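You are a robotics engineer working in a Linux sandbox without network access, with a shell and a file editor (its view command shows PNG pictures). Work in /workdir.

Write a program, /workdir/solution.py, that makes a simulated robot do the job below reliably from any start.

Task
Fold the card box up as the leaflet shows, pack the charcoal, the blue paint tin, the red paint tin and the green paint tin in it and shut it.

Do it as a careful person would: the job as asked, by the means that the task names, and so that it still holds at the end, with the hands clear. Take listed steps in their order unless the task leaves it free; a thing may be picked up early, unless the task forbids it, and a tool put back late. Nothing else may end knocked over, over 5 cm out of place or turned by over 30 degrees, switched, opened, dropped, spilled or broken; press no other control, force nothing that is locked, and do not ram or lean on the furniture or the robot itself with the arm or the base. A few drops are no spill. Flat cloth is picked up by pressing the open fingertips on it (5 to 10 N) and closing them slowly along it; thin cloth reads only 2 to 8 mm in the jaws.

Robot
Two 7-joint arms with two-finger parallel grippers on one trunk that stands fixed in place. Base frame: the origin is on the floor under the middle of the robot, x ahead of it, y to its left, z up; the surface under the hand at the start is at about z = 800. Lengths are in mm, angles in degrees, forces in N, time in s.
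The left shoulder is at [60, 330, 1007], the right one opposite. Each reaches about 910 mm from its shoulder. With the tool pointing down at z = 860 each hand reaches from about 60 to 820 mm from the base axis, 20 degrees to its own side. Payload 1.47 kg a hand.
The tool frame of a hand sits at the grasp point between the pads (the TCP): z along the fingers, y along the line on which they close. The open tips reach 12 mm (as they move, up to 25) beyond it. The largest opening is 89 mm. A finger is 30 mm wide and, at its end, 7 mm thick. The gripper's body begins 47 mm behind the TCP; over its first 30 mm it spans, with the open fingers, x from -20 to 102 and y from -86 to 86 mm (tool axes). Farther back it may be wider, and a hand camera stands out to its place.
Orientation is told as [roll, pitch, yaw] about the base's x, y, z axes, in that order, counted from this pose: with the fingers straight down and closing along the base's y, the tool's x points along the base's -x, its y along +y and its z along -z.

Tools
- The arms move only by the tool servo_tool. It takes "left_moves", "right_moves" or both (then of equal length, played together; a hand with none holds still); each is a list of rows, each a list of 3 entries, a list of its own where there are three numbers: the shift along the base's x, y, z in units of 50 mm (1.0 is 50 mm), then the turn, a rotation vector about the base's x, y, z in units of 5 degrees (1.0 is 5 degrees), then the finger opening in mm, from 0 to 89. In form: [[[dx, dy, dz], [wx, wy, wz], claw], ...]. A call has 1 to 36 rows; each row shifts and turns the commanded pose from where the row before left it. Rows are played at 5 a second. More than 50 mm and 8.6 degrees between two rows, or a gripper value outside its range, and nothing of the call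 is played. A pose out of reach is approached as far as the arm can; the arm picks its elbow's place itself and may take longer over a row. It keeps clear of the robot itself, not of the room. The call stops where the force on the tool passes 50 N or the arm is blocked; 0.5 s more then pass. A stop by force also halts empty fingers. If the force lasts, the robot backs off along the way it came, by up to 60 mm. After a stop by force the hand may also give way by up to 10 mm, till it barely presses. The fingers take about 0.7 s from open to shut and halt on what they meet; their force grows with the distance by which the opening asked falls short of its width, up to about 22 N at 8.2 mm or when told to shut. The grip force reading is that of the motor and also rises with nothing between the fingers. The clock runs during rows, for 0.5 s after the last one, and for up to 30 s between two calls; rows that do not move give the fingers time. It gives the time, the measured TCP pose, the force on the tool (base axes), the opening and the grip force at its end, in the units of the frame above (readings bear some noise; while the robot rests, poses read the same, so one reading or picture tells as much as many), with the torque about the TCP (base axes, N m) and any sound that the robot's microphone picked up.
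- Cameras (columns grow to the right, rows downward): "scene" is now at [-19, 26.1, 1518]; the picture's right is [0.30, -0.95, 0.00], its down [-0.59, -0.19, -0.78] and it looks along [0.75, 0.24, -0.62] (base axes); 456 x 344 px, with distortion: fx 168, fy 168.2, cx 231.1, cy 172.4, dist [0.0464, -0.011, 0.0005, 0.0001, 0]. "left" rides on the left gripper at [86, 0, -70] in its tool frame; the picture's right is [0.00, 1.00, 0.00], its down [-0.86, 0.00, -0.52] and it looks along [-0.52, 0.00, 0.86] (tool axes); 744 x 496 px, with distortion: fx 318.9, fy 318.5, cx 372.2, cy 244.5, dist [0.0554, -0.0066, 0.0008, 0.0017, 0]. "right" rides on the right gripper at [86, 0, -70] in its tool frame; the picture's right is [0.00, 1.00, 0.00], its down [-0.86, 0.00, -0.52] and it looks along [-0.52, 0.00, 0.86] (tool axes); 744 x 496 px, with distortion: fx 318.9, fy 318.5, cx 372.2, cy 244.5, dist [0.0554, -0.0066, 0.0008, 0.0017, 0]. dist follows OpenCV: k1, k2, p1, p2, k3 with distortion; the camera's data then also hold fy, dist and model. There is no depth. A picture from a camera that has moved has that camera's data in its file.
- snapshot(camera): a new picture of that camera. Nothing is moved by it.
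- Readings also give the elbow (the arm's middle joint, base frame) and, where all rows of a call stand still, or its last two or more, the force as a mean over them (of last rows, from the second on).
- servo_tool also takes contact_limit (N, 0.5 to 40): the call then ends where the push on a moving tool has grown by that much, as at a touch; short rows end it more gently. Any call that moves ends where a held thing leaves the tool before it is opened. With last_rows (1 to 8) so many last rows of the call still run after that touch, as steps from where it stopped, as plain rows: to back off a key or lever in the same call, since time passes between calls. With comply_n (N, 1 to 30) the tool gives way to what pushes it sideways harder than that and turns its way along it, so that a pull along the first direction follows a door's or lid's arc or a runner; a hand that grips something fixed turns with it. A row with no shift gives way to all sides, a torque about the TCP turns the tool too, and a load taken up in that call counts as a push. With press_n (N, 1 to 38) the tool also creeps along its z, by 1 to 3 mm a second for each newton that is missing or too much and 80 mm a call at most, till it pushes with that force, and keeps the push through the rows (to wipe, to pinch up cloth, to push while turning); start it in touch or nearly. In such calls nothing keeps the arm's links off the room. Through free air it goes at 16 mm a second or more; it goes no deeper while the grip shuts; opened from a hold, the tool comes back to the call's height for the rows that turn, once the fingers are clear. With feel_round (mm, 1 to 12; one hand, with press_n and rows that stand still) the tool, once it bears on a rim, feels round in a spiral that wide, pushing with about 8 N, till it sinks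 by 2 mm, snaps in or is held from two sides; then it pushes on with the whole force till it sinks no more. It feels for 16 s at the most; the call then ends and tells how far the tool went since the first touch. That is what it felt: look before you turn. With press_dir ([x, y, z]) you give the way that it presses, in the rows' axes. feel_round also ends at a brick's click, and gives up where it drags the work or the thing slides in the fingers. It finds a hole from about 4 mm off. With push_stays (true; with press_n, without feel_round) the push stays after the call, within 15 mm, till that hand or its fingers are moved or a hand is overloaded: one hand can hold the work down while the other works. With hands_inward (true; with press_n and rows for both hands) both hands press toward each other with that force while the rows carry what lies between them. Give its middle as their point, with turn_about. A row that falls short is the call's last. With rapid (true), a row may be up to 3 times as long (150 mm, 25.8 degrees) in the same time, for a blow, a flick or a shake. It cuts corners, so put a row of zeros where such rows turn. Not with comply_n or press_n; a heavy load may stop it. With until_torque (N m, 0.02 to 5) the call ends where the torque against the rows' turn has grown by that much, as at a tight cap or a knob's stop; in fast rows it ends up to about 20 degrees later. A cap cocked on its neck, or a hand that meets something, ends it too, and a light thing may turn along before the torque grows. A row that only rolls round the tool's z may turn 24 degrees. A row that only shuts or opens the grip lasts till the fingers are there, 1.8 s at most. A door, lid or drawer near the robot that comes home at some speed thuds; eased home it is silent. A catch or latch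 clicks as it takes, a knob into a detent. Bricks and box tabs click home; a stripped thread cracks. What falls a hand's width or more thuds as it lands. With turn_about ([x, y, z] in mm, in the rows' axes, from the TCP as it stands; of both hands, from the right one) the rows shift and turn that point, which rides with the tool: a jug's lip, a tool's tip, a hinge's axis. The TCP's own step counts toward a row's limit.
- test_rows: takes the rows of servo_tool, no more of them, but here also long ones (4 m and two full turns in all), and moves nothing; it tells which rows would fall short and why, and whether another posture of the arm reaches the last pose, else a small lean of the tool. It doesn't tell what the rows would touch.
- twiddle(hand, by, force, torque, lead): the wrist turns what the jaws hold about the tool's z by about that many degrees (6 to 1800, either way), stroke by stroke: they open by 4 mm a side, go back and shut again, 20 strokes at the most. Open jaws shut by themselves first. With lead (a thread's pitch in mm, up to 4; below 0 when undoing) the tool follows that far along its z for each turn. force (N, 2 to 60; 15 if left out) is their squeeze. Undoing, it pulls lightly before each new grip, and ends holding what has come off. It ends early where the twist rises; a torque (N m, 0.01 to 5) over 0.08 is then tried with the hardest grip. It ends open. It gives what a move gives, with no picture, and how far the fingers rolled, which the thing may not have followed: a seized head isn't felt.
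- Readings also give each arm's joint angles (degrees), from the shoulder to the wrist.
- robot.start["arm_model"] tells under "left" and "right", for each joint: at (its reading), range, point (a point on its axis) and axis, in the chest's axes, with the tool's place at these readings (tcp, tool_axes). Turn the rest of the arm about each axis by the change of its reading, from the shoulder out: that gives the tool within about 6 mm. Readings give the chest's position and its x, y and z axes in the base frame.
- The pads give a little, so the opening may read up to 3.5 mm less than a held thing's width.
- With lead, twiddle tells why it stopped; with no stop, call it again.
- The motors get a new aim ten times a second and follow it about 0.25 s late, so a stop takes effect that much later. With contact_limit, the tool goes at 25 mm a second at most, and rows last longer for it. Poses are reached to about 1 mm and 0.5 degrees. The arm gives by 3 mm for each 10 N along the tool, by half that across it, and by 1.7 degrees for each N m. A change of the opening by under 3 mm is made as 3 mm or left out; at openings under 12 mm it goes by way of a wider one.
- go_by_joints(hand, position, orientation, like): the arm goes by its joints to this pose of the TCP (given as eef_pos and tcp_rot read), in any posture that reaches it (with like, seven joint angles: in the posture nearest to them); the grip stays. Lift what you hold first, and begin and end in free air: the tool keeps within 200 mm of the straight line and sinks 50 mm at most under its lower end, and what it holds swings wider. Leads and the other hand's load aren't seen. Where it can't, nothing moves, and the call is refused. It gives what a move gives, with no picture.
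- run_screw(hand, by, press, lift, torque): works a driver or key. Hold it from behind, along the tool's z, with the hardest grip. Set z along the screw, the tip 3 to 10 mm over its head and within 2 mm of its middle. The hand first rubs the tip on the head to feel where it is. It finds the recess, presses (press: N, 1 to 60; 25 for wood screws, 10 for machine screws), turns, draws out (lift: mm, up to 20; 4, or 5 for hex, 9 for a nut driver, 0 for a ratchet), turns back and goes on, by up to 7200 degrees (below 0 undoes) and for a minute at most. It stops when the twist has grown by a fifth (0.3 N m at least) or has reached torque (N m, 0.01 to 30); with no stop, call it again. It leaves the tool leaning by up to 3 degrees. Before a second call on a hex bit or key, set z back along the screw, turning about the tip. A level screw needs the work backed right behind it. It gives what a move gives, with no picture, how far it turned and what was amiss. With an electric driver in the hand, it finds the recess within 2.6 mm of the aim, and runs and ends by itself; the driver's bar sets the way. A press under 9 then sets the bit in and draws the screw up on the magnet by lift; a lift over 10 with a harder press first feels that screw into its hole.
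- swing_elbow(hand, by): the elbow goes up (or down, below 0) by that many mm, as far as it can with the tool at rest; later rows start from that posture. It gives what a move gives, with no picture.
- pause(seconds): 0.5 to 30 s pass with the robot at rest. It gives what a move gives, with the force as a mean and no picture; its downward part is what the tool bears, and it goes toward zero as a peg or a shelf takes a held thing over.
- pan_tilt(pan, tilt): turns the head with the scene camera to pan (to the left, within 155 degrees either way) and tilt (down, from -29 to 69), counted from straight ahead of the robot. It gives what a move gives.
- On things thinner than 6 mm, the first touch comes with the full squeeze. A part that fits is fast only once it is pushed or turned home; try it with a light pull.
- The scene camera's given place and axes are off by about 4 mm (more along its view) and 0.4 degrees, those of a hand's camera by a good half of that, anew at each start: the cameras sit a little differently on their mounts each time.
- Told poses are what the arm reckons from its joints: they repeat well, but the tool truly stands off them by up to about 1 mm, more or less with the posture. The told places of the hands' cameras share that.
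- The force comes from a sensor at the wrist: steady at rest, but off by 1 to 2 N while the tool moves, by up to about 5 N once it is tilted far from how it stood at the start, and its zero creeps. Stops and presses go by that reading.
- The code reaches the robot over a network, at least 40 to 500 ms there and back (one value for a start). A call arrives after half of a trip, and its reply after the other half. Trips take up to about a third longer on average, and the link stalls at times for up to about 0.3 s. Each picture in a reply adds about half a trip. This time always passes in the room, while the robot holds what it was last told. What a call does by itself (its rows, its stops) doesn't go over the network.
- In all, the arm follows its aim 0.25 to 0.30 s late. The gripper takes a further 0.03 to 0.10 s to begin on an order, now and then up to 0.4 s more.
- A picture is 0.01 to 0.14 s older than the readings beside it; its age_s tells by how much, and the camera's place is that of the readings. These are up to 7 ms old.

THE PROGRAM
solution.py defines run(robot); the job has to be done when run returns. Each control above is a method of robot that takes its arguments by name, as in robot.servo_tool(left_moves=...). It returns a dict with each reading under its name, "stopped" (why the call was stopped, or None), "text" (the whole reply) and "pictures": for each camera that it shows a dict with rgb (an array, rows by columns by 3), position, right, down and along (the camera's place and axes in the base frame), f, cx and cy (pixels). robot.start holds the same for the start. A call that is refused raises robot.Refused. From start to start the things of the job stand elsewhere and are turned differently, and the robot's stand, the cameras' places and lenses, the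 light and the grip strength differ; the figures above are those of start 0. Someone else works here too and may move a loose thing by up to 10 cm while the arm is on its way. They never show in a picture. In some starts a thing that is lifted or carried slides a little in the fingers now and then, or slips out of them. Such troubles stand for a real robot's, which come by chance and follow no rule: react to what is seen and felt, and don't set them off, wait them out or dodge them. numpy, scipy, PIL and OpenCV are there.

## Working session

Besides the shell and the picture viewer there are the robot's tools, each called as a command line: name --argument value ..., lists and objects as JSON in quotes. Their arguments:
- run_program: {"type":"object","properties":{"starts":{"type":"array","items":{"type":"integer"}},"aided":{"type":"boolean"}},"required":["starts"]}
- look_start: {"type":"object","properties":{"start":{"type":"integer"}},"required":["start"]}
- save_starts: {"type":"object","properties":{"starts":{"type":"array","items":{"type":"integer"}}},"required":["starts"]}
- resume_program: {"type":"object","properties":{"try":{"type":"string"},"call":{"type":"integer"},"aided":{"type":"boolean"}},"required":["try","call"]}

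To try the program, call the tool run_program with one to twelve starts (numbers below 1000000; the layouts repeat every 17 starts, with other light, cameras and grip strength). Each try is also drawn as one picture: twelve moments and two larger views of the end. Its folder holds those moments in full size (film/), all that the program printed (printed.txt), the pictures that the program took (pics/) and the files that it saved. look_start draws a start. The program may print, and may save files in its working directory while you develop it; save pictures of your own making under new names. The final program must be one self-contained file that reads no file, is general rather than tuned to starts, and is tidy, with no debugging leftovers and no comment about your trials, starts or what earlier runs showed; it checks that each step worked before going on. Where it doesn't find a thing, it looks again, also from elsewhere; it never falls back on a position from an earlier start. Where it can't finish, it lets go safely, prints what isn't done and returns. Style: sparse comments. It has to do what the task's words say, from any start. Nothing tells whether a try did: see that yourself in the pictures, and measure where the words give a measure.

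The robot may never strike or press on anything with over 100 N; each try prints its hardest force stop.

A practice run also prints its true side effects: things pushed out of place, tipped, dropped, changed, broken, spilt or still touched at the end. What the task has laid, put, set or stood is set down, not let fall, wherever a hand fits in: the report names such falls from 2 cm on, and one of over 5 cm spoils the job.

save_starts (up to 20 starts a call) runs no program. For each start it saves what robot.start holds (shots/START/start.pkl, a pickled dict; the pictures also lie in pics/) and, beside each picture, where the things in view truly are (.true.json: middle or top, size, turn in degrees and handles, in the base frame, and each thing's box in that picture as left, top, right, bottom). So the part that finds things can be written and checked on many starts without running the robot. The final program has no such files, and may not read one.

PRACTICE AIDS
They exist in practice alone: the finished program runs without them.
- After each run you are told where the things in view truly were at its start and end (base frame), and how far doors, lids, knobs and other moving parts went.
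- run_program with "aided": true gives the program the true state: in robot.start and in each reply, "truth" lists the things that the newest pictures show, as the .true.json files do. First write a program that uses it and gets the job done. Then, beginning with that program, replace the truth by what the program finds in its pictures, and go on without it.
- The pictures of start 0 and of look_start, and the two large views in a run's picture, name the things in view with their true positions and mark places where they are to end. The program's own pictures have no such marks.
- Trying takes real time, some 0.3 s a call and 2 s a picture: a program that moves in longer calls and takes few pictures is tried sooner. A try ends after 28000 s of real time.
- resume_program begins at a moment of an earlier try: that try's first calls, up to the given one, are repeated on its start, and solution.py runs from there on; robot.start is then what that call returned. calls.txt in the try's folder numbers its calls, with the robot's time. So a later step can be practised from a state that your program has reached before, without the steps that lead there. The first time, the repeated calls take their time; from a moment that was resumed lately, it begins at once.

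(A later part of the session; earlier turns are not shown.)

run_program --starts '[102,115,118,114,109,106]' --aided true

```text
start 102: the program ran to its end; ended at 1088 s after 463 calls; force stops 0; side effects: none; picture: runs/104_start102/film.png
truly, at the start (base frame, mm): card box middle [488.0, 347.0, 801.0], turned -11.0 degrees; charcoal middle [700.0, -52.0, 819.0], turned 57.0 degrees; card box inside top [488.0, 348.0, 803.0], turned -11.0 degrees; blue paint tin middle [518.0, 38.0, 819.0], turned 44.0 degrees; red paint tin middle [610.0, 58.0, 819.0], turned 59.0 degrees; green paint tin middle [618.0, -36.0, 819.0], turned 74.0 degrees; tube tray middle [410.0, -500.0, 815.0], turned 90.0 degrees; paint tube middle [506.0, -543.0, 812.0], turned 84.0 degrees; card box left front ear middle [352.0, 264.0, 801.0], turned to -0.0 degrees (shut 90.0, open 0.0); card box left side middle [373.0, 369.0, 801.0], turned to 0.0 degrees (shut 90.0, open 0.0); card box front wall middle [467.0, 241.0, 801.0], turned to -0.0 degrees (shut 90.0, open 0.0); paint tube middle [554.0, -543.0, 812.0], turned 95.0 degrees; card box wall top middle [462.0, 213.0, 801.0], turned to -0.0 degrees (shut 90.0, open 0.0); card box inner wall middle [456.0, 185.0, 801.0], turned to -0.0 degrees (shut 90.0, open 0.0); paint tube middle [602.0, -543.0, 812.0], turned 84.0 degrees; card box left back ear middle [394.0, 474.0, 801.0], turned to 0.0 degrees (shut 90.0, open 0.0)
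truly, at the end (base frame, mm): card box middle [471.0, 255.0, 801.0], turned 0.0 degrees; card box inside top [471.0, 257.0, 803.0], turned 0.0 degrees; card box lid middle [471.0, 262.0, 850.0], turned to 94.3 degrees (shut 90.0, open 0.0); card box wall top middle [470.0, 177.0, 853.0], turned to 77.9 degrees (shut 90.0, open 0.0); card box right lid wing middle [557.0, 259.0, 830.0], turned to 91.9 degrees (shut 90.0, open 0.0); card box inner wall middle [470.0, 181.0, 829.0], turned to 101.1 degrees (shut 90.0, open 0.0); card box lid flap middle [470.0, 185.0, 826.0], turned to 85.5 degrees (shut 90.0, open 0.0); card box front wall middle [470.0, 174.0, 827.0], turned to 89.6 degrees (shut 90.0, open 0.0); card box right side middle [563.0, 255.0, 827.0], turned to 89.9 degrees (shut 90.0, open 0.0); card box back wall middle [472.0, 338.0, 827.0], turned to 87.6 degrees (shut 90.0, open 0.0); card box left lid wing middle [384.0, 261.0, 830.0], turned to 90.1 degrees (shut 90.0, open 0.0); card box right front ear middle [533.0, 176.0, 827.0], turned to 89.6 degrees (shut 90.0, open 0.0); card box right back ear middle [535.0, 333.0, 827.0], turned to 89.5 degrees (shut 90.0, open 0.0); card box left side middle [379.0, 256.0, 827.0], turned to 89.6 degrees (shut 90.0, open 0.0); tube tray middle [410.0, -500.0, 815.0], turned 90.0 degrees; rinsing jar middle [670.0, -320.0, 850.0], turned 90.0 degrees
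truly, parts that move: card box left front ear turns from 90 (shut) to 0 (open) degrees: -0 at the start, -55.8 to 147.9 on the way, 89.6 at the end; card box left side turns from 90 (shut) to 0 (open) degrees: 0 at the start, 0 to 153.9 on the way, 89.6 at the end; card box front wall turns from 90 (shut) to 0 (open) degrees: -0 at the start, -0 to 90.6 on the way, 89.6 at the end; card box wall top turns from 90 (shut) to 0 (open) degrees: -0 at the start, -2.7 to 79.9 on the way, 77.9 at the end; card box inner wall turns from 90 (shut) to 0 (open) degrees: -0 at the start, -0.4 to 110.2 on the way, 101.1 at the end; card box left back ear turns from 90 (shut) to 0 (open) degrees: 0 at the start, -55.8 to 145.3 on the way, 89.5 at the end; card box back wall turns from 90 (shut) to 0 (open) degrees: -0 at the start, -0 to 90.5 on the way, 87.6 at the end; card box right side turns from 90 (shut) to 0 (open) degrees: 0 at the start, 0 to 148.1 on the way, 89.9 at the end
   STOPPED: stopped in row 9 (right hand): the held thing left the tool; the commanded pose is now the measure451 1046s tuck_flap  FALSE [471. 254.  -1.] err [-1.   0.2  0.6] ear-+=90 back=89 ear++=90 lid=84 flap=94
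463 1087s shut  [471. 255.   0.] err [-1.   1.2 -0.6] side-=90 lid=94 flap=86

start 115: the program ran to its end; ended at 1251 s after 498 calls; force stops 0; side effects: none; picture: runs/104_start115/film.png
truly, at the start (base frame, mm): card box middle [584.0, 289.0, 801.0], turned 13.0 degrees; charcoal middle [689.0, 17.0, 819.0], turned 164.0 degrees; card box inside top [584.0, 291.0, 803.0], turned 13.0 degrees; blue paint tin middle [656.0, -183.0, 819.0], turned 151.0 degrees; red paint tin middle [610.0, -102.0, 819.0], turned 166.0 degrees; green paint tin middle [697.0, -66.0, 819.0], turned -179.0 degrees; card box left front ear middle [496.0, 157.0, 801.0], turned to -0.0 degrees (shut 90.0, open 0.0); card box left side middle [470.0, 262.0, 801.0], turned to 0.0 degrees (shut 90.0, open 0.0); tube tray middle [510.0, -500.0, 815.0], turned 90.0 degrees; paint tube middle [606.0, -543.0, 812.0], turned 84.0 degrees; paint tube middle [654.0, -543.0, 812.0], turned 95.0 degrees; card box left back ear middle [446.0, 365.0, 801.0], turned to 0.0 degrees (shut 90.0, open 0.0); card box front wall middle [609.0, 185.0, 801.0], turned to -0.0 degrees (shut 90.0, open 0.0); card box wall top middle [616.0, 156.0, 801.0], turned to -0.0 degrees (shut 90.0, open 0.0); paint tube middle [702.0, -543.0, 812.0], turned 84.0 degrees; card box inner wall middle [623.0, 129.0, 801.0], turned to -0.0 degrees (shut 90.0, open 0.0)
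truly, at the end (base frame, mm): card box middle [530.0, 179.0, 801.0], turned 0.0 degrees; card box inside top [530.0, 181.0, 803.0], turned 0.0 degrees; card box lid middle [530.0, 186.0, 851.0], turned to 93.7 degrees (shut 90.0, open 0.0); card box wall top middle [531.0, 101.0, 853.0], turned to 81.4 degrees (shut 90.0, open 0.0); card box right lid wing middle [616.0, 184.0, 831.0], turned to 93.2 degrees (shut 90.0, open 0.0); card box lid flap middle [531.0, 109.0, 828.0], turned to 86.0 degrees (shut 90.0, open 0.0); card box inner wall middle [531.0, 104.0, 828.0], turned to 97.8 degrees (shut 90.0, open 0.0); card box front wall middle [531.0, 97.0, 827.0], turned to 89.5 degrees (shut 90.0, open 0.0); card box right side middle [622.0, 179.0, 827.0], turned to 89.9 degrees (shut 90.0, open 0.0); card box back wall middle [530.0, 262.0, 827.0], turned to 87.6 degrees (shut 90.0, open 0.0); card box left lid wing middle [443.0, 183.0, 831.0], turned to 89.8 degrees (shut 90.0, open 0.0); card box right front ear middle [593.0, 101.0, 827.0], turned to 89.6 degrees (shut 90.0, open 0.0); card box right back ear middle [593.0, 258.0, 827.0], turned to 89.5 degrees (shut 90.0, open 0.0); card box left side middle [439.0, 179.0, 827.0], turned to 89.9 degrees (shut 90.0, open 0.0); goods board middle [656.0, -77.0, 804.0], turned 161.0 degrees; tube tray middle [510.0, -500.0, 815.0], turned 90.0 degrees
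truly, parts that move: card box left front ear turns from 90 (shut) to 0 (open) degrees: -0 at the start, -46.1 to 147.1 on the way, 89.6 at the end; card box left side turns from 90 (shut) to 0 (open) degrees: 0 at the start, 0 to 151.2 on the way, 89.9 at the end; card box left back ear turns from 90 (shut) to 0 (open) degrees: 0 at the start, -46.1 to 147.1 on the way, 89.5 at the end; card box front wall turns from 90 (shut) to 0 (open) degrees: -0 at the start, -0.1 to 90.5 on the way, 89.5 at the end; card box wall top turns from 90 (shut) to 0 (open) degrees: -0 at the start, -0 to 83 on the way, 81.4 at the end; card box inner wall turns from 90 (shut) to 0 (open) degrees: -0 at the start, -1.3 to 109.4 on the way, 97.8 at the end; card box left lid wing turns from 90 (shut) to 0 (open) degrees: 0 at the start, 0 to 157.2 on the way, 89.8 at the end; card box back wall turns from 90 (shut) to 0 (open) degrees: -0 at the start, -0 to 90.5 on the way, 87.6 at the end
   STOPPED: stopped in row 3 (right hand): the held thing left the tool; the commanded pose is now the measure   STOPPED: stopped in row 4 (right hand): the held thing left the tool; the commanded pose is now the measure484 1205s tuck_flap  FALSE [530. 176.   0.] err [-0.8  1.2  0.1] ear-+=89 back=87 lid=83 flap=93 ear++=89
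498 1250s shut  [530. 179.   0.] err [ 0.5 -0.   0.2] lid=94 flap=86

start 118: the program ran to its end; ended at 803 s after 323 calls; force stops 0; side effects: paint parcel is still touched; picture: runs/104_start118/film.png
truly, at the start (base frame, mm): card box middle [609.0, 304.0, 801.0], turned -41.0 degrees; charcoal middle [487.0, -5.0, 819.0], turned -106.0 degrees; card box inside top [610.0, 305.0, 803.0], turned -41.0 degrees; blue paint tin middle [688.0, -36.0, 819.0], turned -119.0 degrees; red paint tin middle [607.0, -82.0, 819.0], turned -104.0 degrees; green paint tin middle [570.0, 4.0, 819.0], turned -89.0 degrees; goods board middle [582.0, -37.0, 804.0], turned -109.0 degrees; card box left front ear middle [450.0, 300.0, 801.0], turned to -0.0 degrees (shut 90.0, open 0.0); card box inner wall middle [501.0, 180.0, 801.0], turned to -0.0 degrees (shut 90.0, open 0.0); card box wall top middle [519.0, 201.0, 801.0], turned to -0.0 degrees (shut 90.0, open 0.0); card box left side middle [520.0, 381.0, 801.0], turned to 0.0 degrees (shut 90.0, open 0.0); card box front wall middle [538.0, 223.0, 801.0], turned to -0.0 degrees (shut 90.0, open 0.0); card box right front ear middle [627.0, 146.0, 801.0], turned to -0.0 degrees (shut 90.0, open 0.0); rinsing jar middle [770.0, -320.0, 850.0], turned 90.0 degrees; card box left back ear middle [590.0, 461.0, 801.0], turned to 0.0 degrees (shut 90.0, open 0.0)
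truly, at the end (base frame, mm): card box middle [528.0, 293.0, 801.0], turned -4.0 degrees; charcoal middle [487.0, -5.0, 819.0], turned -106.0 degrees; card box inside top [529.0, 295.0, 803.0], turned -4.0 degrees; blue paint tin middle [688.0, -36.0, 819.0], turned -119.0 degrees; red paint tin middle [607.0, -82.0, 819.0], turned -104.0 degrees; green paint tin middle [570.0, 4.0, 819.0], turned -89.0 degrees; card box back wall middle [536.0, 400.0, 802.0], turned to 0.4 degrees (shut 90.0, open 0.0); card box right back ear middle [598.0, 369.0, 828.0], turned to 86.9 degrees (shut 90.0, open 0.0); card box left back ear middle [471.0, 377.0, 827.0], turned to 87.4 degrees (shut 90.0, open 0.0); card box right side middle [621.0, 287.0, 827.0], turned to 87.8 degrees (shut 90.0, open 0.0); card box left side middle [437.0, 299.0, 827.0], turned to 90.3 degrees (shut 90.0, open 0.0); card box lid middle [542.0, 502.0, 802.0], turned to -0.5 degrees (shut 90.0, open 0.0); card box left front ear middle [461.0, 218.0, 827.0], turned to 87.6 degrees (shut 90.0, open 0.0); card box right front ear middle [586.0, 209.0, 828.0], turned to 85.5 degrees (shut 90.0, open 0.0); card box inner wall middle [522.0, 202.0, 858.0], turned to 72.4 degrees (shut 90.0, open 0.0); card box front wall middle [522.0, 196.0, 821.0], turned to 50.7 degrees (shut 90.0, open 0.0)
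truly, parts that move: card box left front ear turns from 90 (shut) to 0 (open) degrees: -0 at the start, -54.2 to 148 on the way, 87.6 at the end; card box inner wall turns from 90 (shut) to 0 (open) degrees: -0 at the start, -0 to 121.4 on the way, 72.4 at the end; card box wall top turns from 90 (shut) to 0 (open) degrees: -0 at the start, -0 to 60.1 on the way, 36.5 at the end; card box left side turns from 90 (shut) to 0 (open) degrees: 0 at the start, 0 to 153.4 on the way, 90.3 at the end; card box front wall turns from 90 (shut) to 0 (open) degrees: -0 at the start, -0.1 to 90.7 on the way, 50.7 at the end; card box right front ear turns from 90 (shut) to 0 (open) degrees: -0 at the start, -28.9 to 144.3 on the way, 85.5 at the end; card box left back ear turns from 90 (shut) to 0 (open) degrees: 0 at the start, -54.1 to 147.7 on the way, 87.4 at the end; card box back wall turns from 90 (shut) to 0 (open) degrees: -0 at the start, -0 to 1.2 on the way, 0.4 at the end
 74  183s fold_side side- FALSE [607. 292.   0.] err [0.2 0.5 0.1] 
   STOPPED: stopped in row 9 (right hand): the held thing left the tool; the commanded pose is now the measure262  674s roll_front  FALSE [529. 295.  -4.] err [-1.2  0.5  0.2] inner=71 top=36 side-=90 front=51 side+=88
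283  719s roll_front  FALSE [529. 294.  -4.] err [-1.4  0.7  0.1] 
303  761s roll_front  FALSE [529. 294.  -4.] err [-1.5 -0.2  0. ] 
323  802s roll_front  FALSE [528. 293.  -4.] err [-0.6  0.5  0.1] 
    raise Failed('it did not work')
<run_path>.Failed: it did not work

start 114: the program ran to its end; ended at 1039 s after 451 calls; force stops 0; side effects: none; picture: runs/104_start114/film.png
truly, at the start (base frame, mm): card box middle [502.0, 250.0, 801.0], turned -9.0 degrees; charcoal middle [517.0, -26.0, 819.0], turned 161.0 degrees; card box inside top [502.0, 252.0, 803.0], turned -9.0 degrees; blue paint tin middle [476.0, -224.0, 819.0], turned 148.0 degrees; red paint tin middle [434.0, -141.0, 819.0], turned 163.0 degrees; green paint tin middle [521.0, -109.0, 819.0], turned 178.0 degrees; card box left side middle [386.0, 268.0, 801.0], turned to 0.0 degrees (shut 90.0, open 0.0); card box left front ear middle [370.0, 161.0, 801.0], turned to -0.0 degrees (shut 90.0, open 0.0); card box front wall middle [486.0, 144.0, 801.0], turned to -0.0 degrees (shut 90.0, open 0.0); card box wall top middle [482.0, 115.0, 801.0], turned to -0.0 degrees (shut 90.0, open 0.0); card box left back ear middle [403.0, 373.0, 801.0], turned to 0.0 degrees (shut 90.0, open 0.0); card box inner wall middle [477.0, 87.0, 801.0], turned to -0.0 degrees (shut 90.0, open 0.0); goods board middle [480.0, -119.0, 804.0], turned 158.0 degrees; card box back wall middle [518.0, 356.0, 801.0], turned to -0.0 degrees (shut 90.0, open 0.0); card box right side middle [618.0, 232.0, 801.0], turned to 0.0 degrees (shut 90.0, open 0.0); card box right front ear middle [602.0, 126.0, 801.0], turned to -0.0 degrees (shut 90.0, open 0.0)
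truly, at the end (base frame, mm): card box middle [472.0, 144.0, 801.0], turned 1.0 degrees; card box inside top [472.0, 146.0, 803.0], turned 1.0 degrees; card box lid middle [471.0, 151.0, 850.0], turned to 93.9 degrees (shut 90.0, open 0.0); card box wall top middle [473.0, 66.0, 853.0], turned to 78.3 degrees (shut 90.0, open 0.0); card box right lid wing middle [557.0, 150.0, 831.0], turned to 95.5 degrees (shut 90.0, open 0.0); card box inner wall middle [473.0, 70.0, 829.0], turned to 100.7 degrees (shut 90.0, open 0.0); card box lid flap middle [473.0, 74.0, 827.0], turned to 85.9 degrees (shut 90.0, open 0.0); card box front wall middle [473.0, 63.0, 827.0], turned to 89.6 degrees (shut 90.0, open 0.0); card box right side middle [563.0, 146.0, 827.0], turned to 90.0 degrees (shut 90.0, open 0.0); card box back wall middle [470.0, 227.0, 827.0], turned to 87.6 degrees (shut 90.0, open 0.0); card box left lid wing middle [384.0, 147.0, 831.0], turned to 90.0 degrees (shut 90.0, open 0.0); card box right front ear middle [535.0, 67.0, 827.0], turned to 89.6 degrees (shut 90.0, open 0.0); card box right back ear middle [533.0, 224.0, 827.0], turned to 89.5 degrees (shut 90.0, open 0.0); card box left side middle [380.0, 143.0, 827.0], turned to 89.6 degrees (shut 90.0, open 0.0); goods board middle [480.0, -119.0, 804.0], turned 158.0 degrees; tube tray middle [410.0, -500.0, 815.0], turned 90.0 degrees
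truly, parts that move: card box left side turns from 90 (shut) to 0 (open) degrees: 0 at the start, 0 to 154.5 on the way, 89.6 at the end; card box left front ear turns from 90 (shut) to 0 (open) degrees: -0 at the start, -58 to 148 on the way, 89.6 at the end; card box front wall turns from 90 (shut) to 0 (open) degrees: -0 at the start, -0.1 to 90.7 on the way, 89.6 at the end; card box wall top turns from 90 (shut) to 0 (open) degrees: -0 at the start, -0 to 80.5 on the way, 78.3 at the end; card box left back ear turns from 90 (shut) to 0 (open) degrees: 0 at the start, -57.9 to 148 on the way, 89.5 at the end; card box inner wall turns from 90 (shut) to 0 (open) degrees: -0 at the start, -0 to 109.9 on the way, 100.7 at the end; card box back wall turns from 90 (shut) to 0 (open) degrees: -0 at the start, -0 to 90.5 on the way, 87.6 at the end; card box right side turns from 90 (shut) to 0 (open) degrees: 0 at the start, 0 to 148.8 on the way, 90 at the end
   STOPPED: stopped in row 1 (right hand): the held thing left the tool; the commanded pose is now the measure   STOPPED: stopped in row 1 (right hand): the held thing left the tool; the commanded pose is now the measure   STOPPED: stopped in row 1 (right hand): the held thing left the tool; the commanded pose is now the measure   STOPPED: stopped in row 1 (right hand): the held thing left the tool; the commanded pose is now the measure   STOPPED: stopped in row 1 (right hand): the held thing left the tool; the commanded pose is now the measure   STOPPED: stopped in row 1 (right hand): the held thing left the tool; the commanded pose is now the measure438  996s tuck_flap  FALSE [471. 142.   1.] err [-1.7 -0.2  0.1] ear-+=90 back=89 lid=83 ear++=90 flap=95
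451 1038s shut  [472. 144.   1.] err [-0.7  0.6 -0.1] back=88 lid=94 flap=86

start 109: the program ran to its end; ended at 1176 s after 448 calls; force stops 0; side effects: none; picture: runs/104_start109/film.png
truly, at the start (base frame, mm): card box middle [478.0, 206.0, 801.0], turned -5.0 degrees; charcoal middle [446.0, -234.0, 819.0], turned 3.0 degrees; card box inside top [478.0, 208.0, 803.0], turned -5.0 degrees; blue paint tin middle [411.0, -34.0, 819.0], turned -10.0 degrees; red paint tin middle [481.0, -96.0, 819.0], turned 5.0 degrees; green paint tin middle [411.0, -158.0, 819.0], turned 20.0 degrees; card box front wall middle [468.0, 99.0, 801.0], turned to -0.0 degrees (shut 90.0, open 0.0); card box left side middle [361.0, 217.0, 801.0], turned to 0.0 degrees (shut 90.0, open 0.0); card box wall top middle [465.0, 71.0, 801.0], turned to -0.0 degrees (shut 90.0, open 0.0); card box left front ear middle [351.0, 110.0, 801.0], turned to -0.0 degrees (shut 90.0, open 0.0); card box inner wall middle [463.0, 42.0, 801.0], turned to -0.0 degrees (shut 90.0, open 0.0); goods board middle [446.0, -134.0, 804.0], turned 0.0 degrees; card box back wall middle [487.0, 313.0, 801.0], turned to -0.0 degrees (shut 90.0, open 0.0); card box right side middle [594.0, 196.0, 801.0], turned to 0.0 degrees (shut 90.0, open 0.0); card box right front ear middle [584.0, 89.0, 801.0], turned to -0.0 degrees (shut 90.0, open 0.0); card box left back ear middle [371.0, 323.0, 801.0], turned to 0.0 degrees (shut 90.0, open 0.0)
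truly, at the end (base frame, mm): card box middle [428.0, 112.0, 801.0], turned 0.0 degrees; card box inside top [428.0, 114.0, 803.0], turned 0.0 degrees; card box lid middle [428.0, 119.0, 851.0], turned to 93.6 degrees (shut 90.0, open 0.0); card box wall top middle [427.0, 34.0, 853.0], turned to 85.3 degrees (shut 90.0, open 0.0); card box right lid wing middle [513.0, 116.0, 831.0], turned to 95.3 degrees (shut 90.0, open 0.0); card box lid flap middle [428.0, 42.0, 828.0], turned to 86.1 degrees (shut 90.0, open 0.0); card box inner wall middle [427.0, 38.0, 828.0], turned to 93.9 degrees (shut 90.0, open 0.0); card box right side middle [519.0, 112.0, 827.0], turned to 89.9 degrees (shut 90.0, open 0.0); card box front wall middle [427.0, 30.0, 827.0], turned to 89.5 degrees (shut 90.0, open 0.0); card box back wall middle [428.0, 195.0, 827.0], turned to 87.6 degrees (shut 90.0, open 0.0); card box left lid wing middle [341.0, 117.0, 831.0], turned to 90.1 degrees (shut 90.0, open 0.0); card box right front ear middle [490.0, 34.0, 827.0], turned to 89.6 degrees (shut 90.0, open 0.0); card box right back ear middle [491.0, 191.0, 827.0], turned to 89.5 degrees (shut 90.0, open 0.0); card box left side middle [336.0, 113.0, 827.0], turned to 89.6 degrees (shut 90.0, open 0.0); tube tray middle [360.0, -500.0, 815.0], turned 90.0 degrees; goods board middle [446.0, -134.0, 804.0], turned 0.0 degrees
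truly, parts that move: card box front wall turns from 90 (shut) to 0 (open) degrees: -0 at the start, -0.1 to 90.6 on the way, 89.5 at the end; card box left side turns from 90 (shut) to 0 (open) degrees: 0 at the start, 0 to 151.9 on the way, 89.6 at the end; card box wall top turns from 90 (shut) to 0 (open) degrees: -0 at the start, -1 to 88.6 on the way, 85.3 at the end; card box left front ear turns from 90 (shut) to 0 (open) degrees: -0 at the start, -48.7 to 148.1 on the way, 89.6 at the end; card box inner wall turns from 90 (shut) to 0 (open) degrees: -0 at the start, -0 to 109.5 on the way, 93.9 at the end; card box back wall turns from 90 (shut) to 0 (open) degrees: -0 at the start, -0 to 90.5 on the way, 87.6 at the end; card box right side turns from 90 (shut) to 0 (open) degrees: 0 at the start, 0 to 148.4 on the way, 89.9 at the end; card box right front ear turns from 90 (shut) to 0 (open) degrees: -0 at the start, -34.6 to 149.2 on the way, 89.6 at the end
   STOPPED: stopped in row 2 (right hand): the held thing left the tool; the commanded pose is now the measure   STOPPED: stopped in row 4 (right hand): the held thing left the tool; the commanded pose is now the measure435 1129s tuck_flap  FALSE [427. 110.   0.] err [ 0.7  0.6 -0.1] top=85 back=88 ear-+=90 lid=83 ear++=90 flap=448 1175s shut  [428. 112.   0.] err [ 0.2  0.7 -0.3] inner=94 lid=94 flap=86

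start 106: the program ran to its end; ended at 529 s after 216 calls; force stops 1, the hardest at 50 N; side effects: paint parcel front is still touched; paint parcel inner is still touched; picture: runs/104_start106/film.png
truly, at the start (base frame, mm): card box middle [537.0, 149.0, 801.0], turned 8.0 degrees; charcoal middle [409.0, -273.0, 819.0], turned -89.0 degrees; card box inside top [536.0, 151.0, 803.0], turned 8.0 degrees; blue paint tin middle [610.0, -244.0, 819.0], turned -102.0 degrees; red paint tin middle [546.0, -312.0, 819.0], turned -87.0 degrees; green paint tin middle [486.0, -240.0, 819.0], turned -72.0 degrees; goods board middle [509.0, -276.0, 804.0], turned -92.0 degrees; card box left side middle [421.0, 133.0, 801.0], turned to 0.0 degrees (shut 90.0, open 0.0); card box left front ear middle [436.0, 27.0, 801.0], turned to -0.0 degrees (shut 90.0, open 0.0); card box left back ear middle [406.0, 239.0, 801.0], turned to 0.0 degrees (shut 90.0, open 0.0); card box front wall middle [552.0, 43.0, 801.0], turned to -0.0 degrees (shut 90.0, open 0.0); card box wall top middle [556.0, 15.0, 801.0], turned to -0.0 degrees (shut 90.0, open 0.0); card box inner wall middle [560.0, -14.0, 801.0], turned to -0.0 degrees (shut 90.0, open 0.0); card box back wall middle [522.0, 256.0, 801.0], turned to -0.0 degrees (shut 90.0, open 0.0); card box left lid wing middle [402.0, 345.0, 801.0], turned to 0.0 degrees (shut 90.0, open 0.0); card box right side middle [653.0, 166.0, 801.0], turned to 0.0 degrees (shut 90.0, open 0.0)
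truly, at the end (base frame, mm): card box middle [378.0, -206.0, 979.0], turned 0.0 degrees; charcoal middle [409.0, -273.0, 819.0], turned -89.0 degrees; card box inside top [378.0, -204.0, 979.0], turned 0.0 degrees; green paint tin middle [486.0, -240.0, 819.0], turned -72.0 degrees; card box wall top middle [378.0, -245.0, 1068.0], turned to 64.5 degrees (shut 90.0, open 0.0); card box front wall middle [378.0, -261.0, 1046.0], turned to 86.4 degrees (shut 90.0, open 0.0); card box inner wall middle [378.0, -240.0, 1043.0], turned to 81.5 degrees (shut 90.0, open 0.0); card box right front ear middle [440.0, -257.0, 1044.0], turned to 89.4 degrees (shut 90.0, open 0.0); card box right side middle [470.0, -192.0, 1000.0], turned to 89.4 degrees (shut 90.0, open 0.0); card box left side middle [286.0, -192.0, 1000.0], turned to 89.9 degrees (shut 90.0, open 0.0); card box right back ear middle [441.0, -125.0, 955.0], turned to 84.9 degrees (shut 90.0, open 0.0); card box left back ear middle [315.0, -125.0, 955.0], turned to 84.8 degrees (shut 90.0, open 0.0); card box back wall middle [378.0, -117.0, 919.0], turned to 0.8 degrees (shut 90.0, open 0.0); goods board middle [509.0, -276.0, 804.0], turned -92.0 degrees; card box lid flap middle [379.0, 52.0, 813.0], turned to 0.4 degrees (shut 90.0, open 0.0); card box right lid wing middle [485.0, -29.0, 863.0], turned to 0.0 degrees (shut 90.0, open 0.0)
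truly, parts that move: card box left side turns from 90 (shut) to 0 (open) degrees: 0 at the start, 0 to 154.8 on the way, 89.9 at the end; card box left front ear turns from 90 (shut) to 0 (open) degrees: -0 at the start, -58.9 to 150 on the way, 89.4 at the end; card box left back ear turns from 90 (shut) to 0 (open) degrees: 0 at the start, -58.9 to 144.8 on the way, 84.8 at the end; card box front wall turns from 90 (shut) to 0 (open) degrees: -0 at the start, -0.1 to 90.1 on the way, 86.4 at the end; card box wall top turns from 90 (shut) to 0 (open) degrees: -0 at the start, -1.2 to 80.4 on the way, 64.5 at the end; card box inner wall turns from 90 (shut) to 0 (open) degrees: -0 at the start, -0 to 109.8 on the way, 81.5 at the end; card box back wall turns from 90 (shut) to 0 (open) degrees: -0 at the start, -0 to 1.1 on the way, 0.8 at the end; card box left lid wing turns from 90 (shut) to 0 (open) degrees: 0 at the start, 0 to 0 on the way, 0 at the end
   STOPPED: stopped in row 9 (right hand): the held thing left the tool; the commanded pose is now the measure   STOPPED: stopped in row 2 (left hand): the force on the tool passed its limit at 50 N (the readings are fro    raise Failed('the box is not to be seen')
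<run_path>.Failed: the box is not to be seen
```

```bash
cd /workdir
for s in 118 106; do echo == $s; grep -v "asked\|see " runs/104_start$s/trace.txt | cut -c1-190 | sed -n '1,60p' | grep -v "^  File\|^    [a-z~^]"; done; for s in 102 115 114 109; do echo == $s; grep -A7 "fold_ear ear--" runs/104_start$s/trace.txt | grep -v "asked\|heard" | cut -c1-160 | tail -n +2; done
```

```text
== 118
 10   25s calibrate left [609. 304. -41.] err [-0.5  0.5  0.1] 
 16   39s survey  [609. 304. -41.] err [-0.5  0.5  0.1] 
 30   75s slide  [597. 291.   1.] err [-0.3 -0.1  0.3] 
 37   91s calibrate right [597. 291.   1.] err [-1.2  0.3 -0.2] 
      carried [-0.1  0.   0. ] [-0.3 -0.1 29. ]
      carried [-0.3 -0.1  0.4] [ 2.4 -0.2 29.2]
 64  157s crack left -> 0.0 [607. 292.   0.] err [-8.1  0.9  1.2] side-=3
 74  183s fold_side side- FALSE [607. 292.   0.] err [0.2 0.5 0.1] 
fold up the sides: not right yet
 84  205s slide  [585. 282.  -1.] err [-0.5  0.6  0.3] 
      carried [-5.4  0.6  1.2] [-1.1 -1.4 30.8]
103  252s crack left -> -2.8 [591. 285.  -1.] err [-4.3  0.1  0.4] side-=28
114  279s fold_side side- [592. 285.  -2.] err [-0.3  0.3  0.6] ear--=-28 side-=91 ear-+=-28
124  300s slide  [532. 293.  -5.] err [0.1 0.3 0.6] 
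      carried [ 0.   0.  -0.4] [-5.  -3.4 31.4]
      carried [ 2.5 -0.4 -1.7] [-5.  -3.  31.3]
151  366s crack left -> -1.8 [532. 296.  -4.] err [ 1.7  0.1 -0.4] side+=39
161  392s fold_side side+ [533. 296.  -4.] err [-0.3  0.5 -0. ] ear+-=-13 side+=74 ear++=-13
169  422s fold_ear ear-+ [533. 296.  -4.] err [-0.   0.6 -0. ] side-=88 ear-+=88
177  451s fold_ear ear++ [533. 296.  -4.] err [-0.1  0.7 -0.2] side+=86 ear++=87
194  501s fold_ear ear+- [529. 294.  -4.] err [-0.2  0.1  0.6] ear+-=85
211  553s fold_ear ear-- [527. 290.  -4.] err [-0.6  0.3  0.1] ear--=88
      carried [-3.5  1.1 32.5] [ 1.5 -6.1  5.6]
222  579s crack right -> -3.4 [528. 293.  -3.] err [-1.6 -2.7 -0.9] inner=24 top=4
241  630s raise_front  [528. 297.  -4.] err [-0.3  0.9 -0. ] inner=15 top=27 front=31
   STOPPED: stopped in row 9 (right hand): the held thing left the tool; the commanded pose is now the measured 
262  674s roll_front  FALSE [529. 295.  -4.] err [-1.2  0.5  0.2] inner=71 top=36 side-=90 front=51 side+=88
roll the inner wall into its slots: not right yet
283  719s roll_front  FALSE [529. 294.  -4.] err [-1.4  0.7  0.1] 
roll the inner wall into its slots: not right yet
303  761s roll_front  FALSE [529. 294.  -4.] err [-1.5 -0.2  0. ] 
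roll the inner wall into its slots: not right yet
323  802s roll_front  FALSE [528. 293.  -4.] err [-0.6  0.5  0.1] 
roll the inner wall into its slots: not right yet
Traceback (most recent call last):
<run_path>.Failed: it did not work
323  802s end [528. 293.  -4.] err [-0.6  0.5  0.1] 
== 106
 10   24s calibrate left [537. 149.   8.] err [ 0.8  2.4 -0.2] 
 16   35s survey  [537. 149.   8.] err [ 0.8  2.4 -0.2] 
 30   66s slide  [502. 165.   0.] err [ 0.5  2.  -0.3] 
 38   80s slide  [493. 166.   0.] err [ 1.3  2.5 -0.4] 
 45   93s calibrate right [493. 166.   0.] err [ 0.4  0.4 -0.6] 
      carried [-9.6  3.4  7. ] [ 1.9 -0.4 30.3]
 63  134s crack left -> -1.5 [499. 167.  -1.] err [-2.6  3.1  0.7] side-=25
 73  159s fold_side side- [500. 167.  -1.] err [ 1.   2.8 -0.2] side-=92 ear--=-31 ear-+=-31
 83  179s slide  [444. 162.  -4.] err [1.3 2.7 0.1] 
      carried [7.2 1.4 5. ] [-3.7 -2.  31.7]
102  222s crack left -> -3.7 [444. 165.  -3.] err [ 3.3  1.5 -0.8] side+=29
112  247s fold_side side+ [444. 165.  -3.] err [ 2.4  1.7 -0.3] side+=76 ear++=-16 ear+-=-16
120  276s fold_ear ear-+ [445. 165.  -3.] err [ 1.2  1.7 -0.4] side-=90 ear-+=86
128  306s fold_ear ear++ [445. 165.  -3.] err [ 2.   1.7 -0.3] side+=87 ear++=86
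145  357s fold_ear ear+- [442. 162.  -3.] err [ 2.4  2.3 -0.2] ear+-=89
162  405s fold_ear ear-- [443. 161.  -3.] err [ 1.1  0.1 -0.4] ear--=89
      carried [-0.4  2.2 31.6] [-0.2 -7.6  6.6]
172  431s crack right -> -3.2 [443. 163.  -3.] err [ 1.1 -1.9 -0.4] inner=26
191  481s raise_front  [444. 166.  -4.] err [ 1.3 -0.5  0.5] front=33 top=30 inner=15
   STOPPED: stopped in row 9 (right hand): the held thing left the tool; the commanded pose is now the measured 
   STOPPED: stopped in row 2 (left hand): the force on the tool passed its limit at 50 N (the readings are from 
roll the inner wall into its slots: stopped in row 2 (left hand): the force on the tool passed its limit at 50 N (the readings are from after the stop); the commanded pose is now the measure
Traceback (most recent call last):
<run_path>.Failed: the box is not to be seen
216  529s end [ 378. -206.    0.] err [ 67.3 371.5  -3.5] front=86 top=64 inner=82 side+=89
== 102
      carried [-2.   1.5 32.6] [ 2.2 -6.5  6.3]
184  458s crack right -> -3.6 [439. 350.   0.] err [ 0.7 -2.6 -0.1] inner=26
203  509s raise_front  [440. 354.   0.] err [ 0.3 -0.5 -0.2] front=31 top=28 inner=17 side+=85
   STOPPED: stopped in row 9 (right hand): the held thing left the tool; the commanded pose is now the measured 
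226  551s roll_front  [440. 353.   0.] err [ 0.7 -1.2  0. ] ear--=90 front=90 top=80 inner=99 side+=89 ear+-=90
239  575s draw_tray  [473. 256.   1.] err [ 1.  -0.7 -0.5] 
== 115
      carried [-0.6  1.7 31.2] [ 0.6 -6.3  5.5]
189  503s crack right -> -3.6 [527. 280.   2.] err [-1.1 -2.4 -1. ] top=5 inner=22
208  556s raise_front  [527. 284.   1.] err [-0.4  0.3  0.1] front=32 top=31 inner=13
228  599s roll_front  [527. 283.   1.] err [ 0.3 -0.8  0.2] ear--=90 side-=90 front=90 top=83 inner=96 side+=90 ear+-=90
241  626s draw_tray  [575. 177.   1.] err [-0.6  0.6 -0.6] 
      carried [-2.   6.6  5.1] [-2.7 -4.3 26.1]
== 114
      carried [-0.2  2.1 30.3] [ 0.  -7.7  8.4]
173  424s crack right -> -3.1 [440. 266.   0.] err [-1.2 -1.5  0.3] top=3 inner=25
192  474s raise_front  [441. 270.   0.] err [-0.6  0.4  0.6] front=34 top=29 inner=16 side+=85
   STOPPED: stopped in row 2 (right hand): the held thing left the tool; the commanded pose is now the measured 
   STOPPED: stopped in row 1 (right hand): the held thing left the tool; the commanded pose is now the measured 
   STOPPED: stopped in row 1 (right hand): the held thing left the tool; the commanded pose is now the measured 
   STOPPED: stopped in row 1 (right hand): the held thing left the tool; the commanded pose is now the measured 
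== 109
      carried [-1.4  2.1 32.3] [-1.  -7.2  8. ]
173  474s crack right -> -2.4 [411. 233.  -1.] err [ 0.2 -1.  -0.5] top=2 inner=26
192  529s raise_front  [413. 236.  -1.] err [-0.1  1.4 -0.3] front=35 top=29 inner=15
   STOPPED: stopped in row 2 (right hand): the held thing left the tool; the commanded pose is now the measured 
213  576s roll_front  [412. 234.  -1.] err [0.6 1.3 0. ] front=89 top=89 ear--=91 inner=91 side+=89
226  603s draw_tray  [427. 111.   0.] err [-0.3  1.5 -0.1] top=87 inner=92
```

```bash
cd /workdir && wc -l src/*.py dev/*.py
```

```text
    53 src/a_geo.py
    79 src/b_model.py
   279 src/b_sight.py
   157 src/c_arms.py
   200 src/d_job.py
   276 src/e_fold.py
   274 src/f_pack.py
    15 src/g_run.py
    60 dev/aid.py
     1 dev/armc.py
    19 dev/data.py
    24 dev/e1.py
    32 dev/e2.py
    26 dev/e3.py
    13 dev/e4.py
     9 dev/e5.py
    12 dev/e6.py
    19 dev/g1.py
    31 dev/g2.py
    13 dev/g3.py
    10 dev/g4.py
    16 dev/geo.py
    33 dev/kin.py
    24 dev/lay.py
    10 dev/lay2.py
    18 dev/lay3.py
  1280 dev/lib.py
    70 dev/lib0.py
     3 dev/ls.py
     4 dev/m.py
    14 dev/mv.py
   125 dev/ops.py
     9 dev/sheet.py
     8 dev/t1.py
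    19 dev/v1.py
    15 dev/v2.py
    14 dev/v3.py
    11 dev/v4.py
    26 dev/v5.py
    24 dev/v6.py
     7 dev/v7.py
     8 dev/v8.py
  3340 total
```

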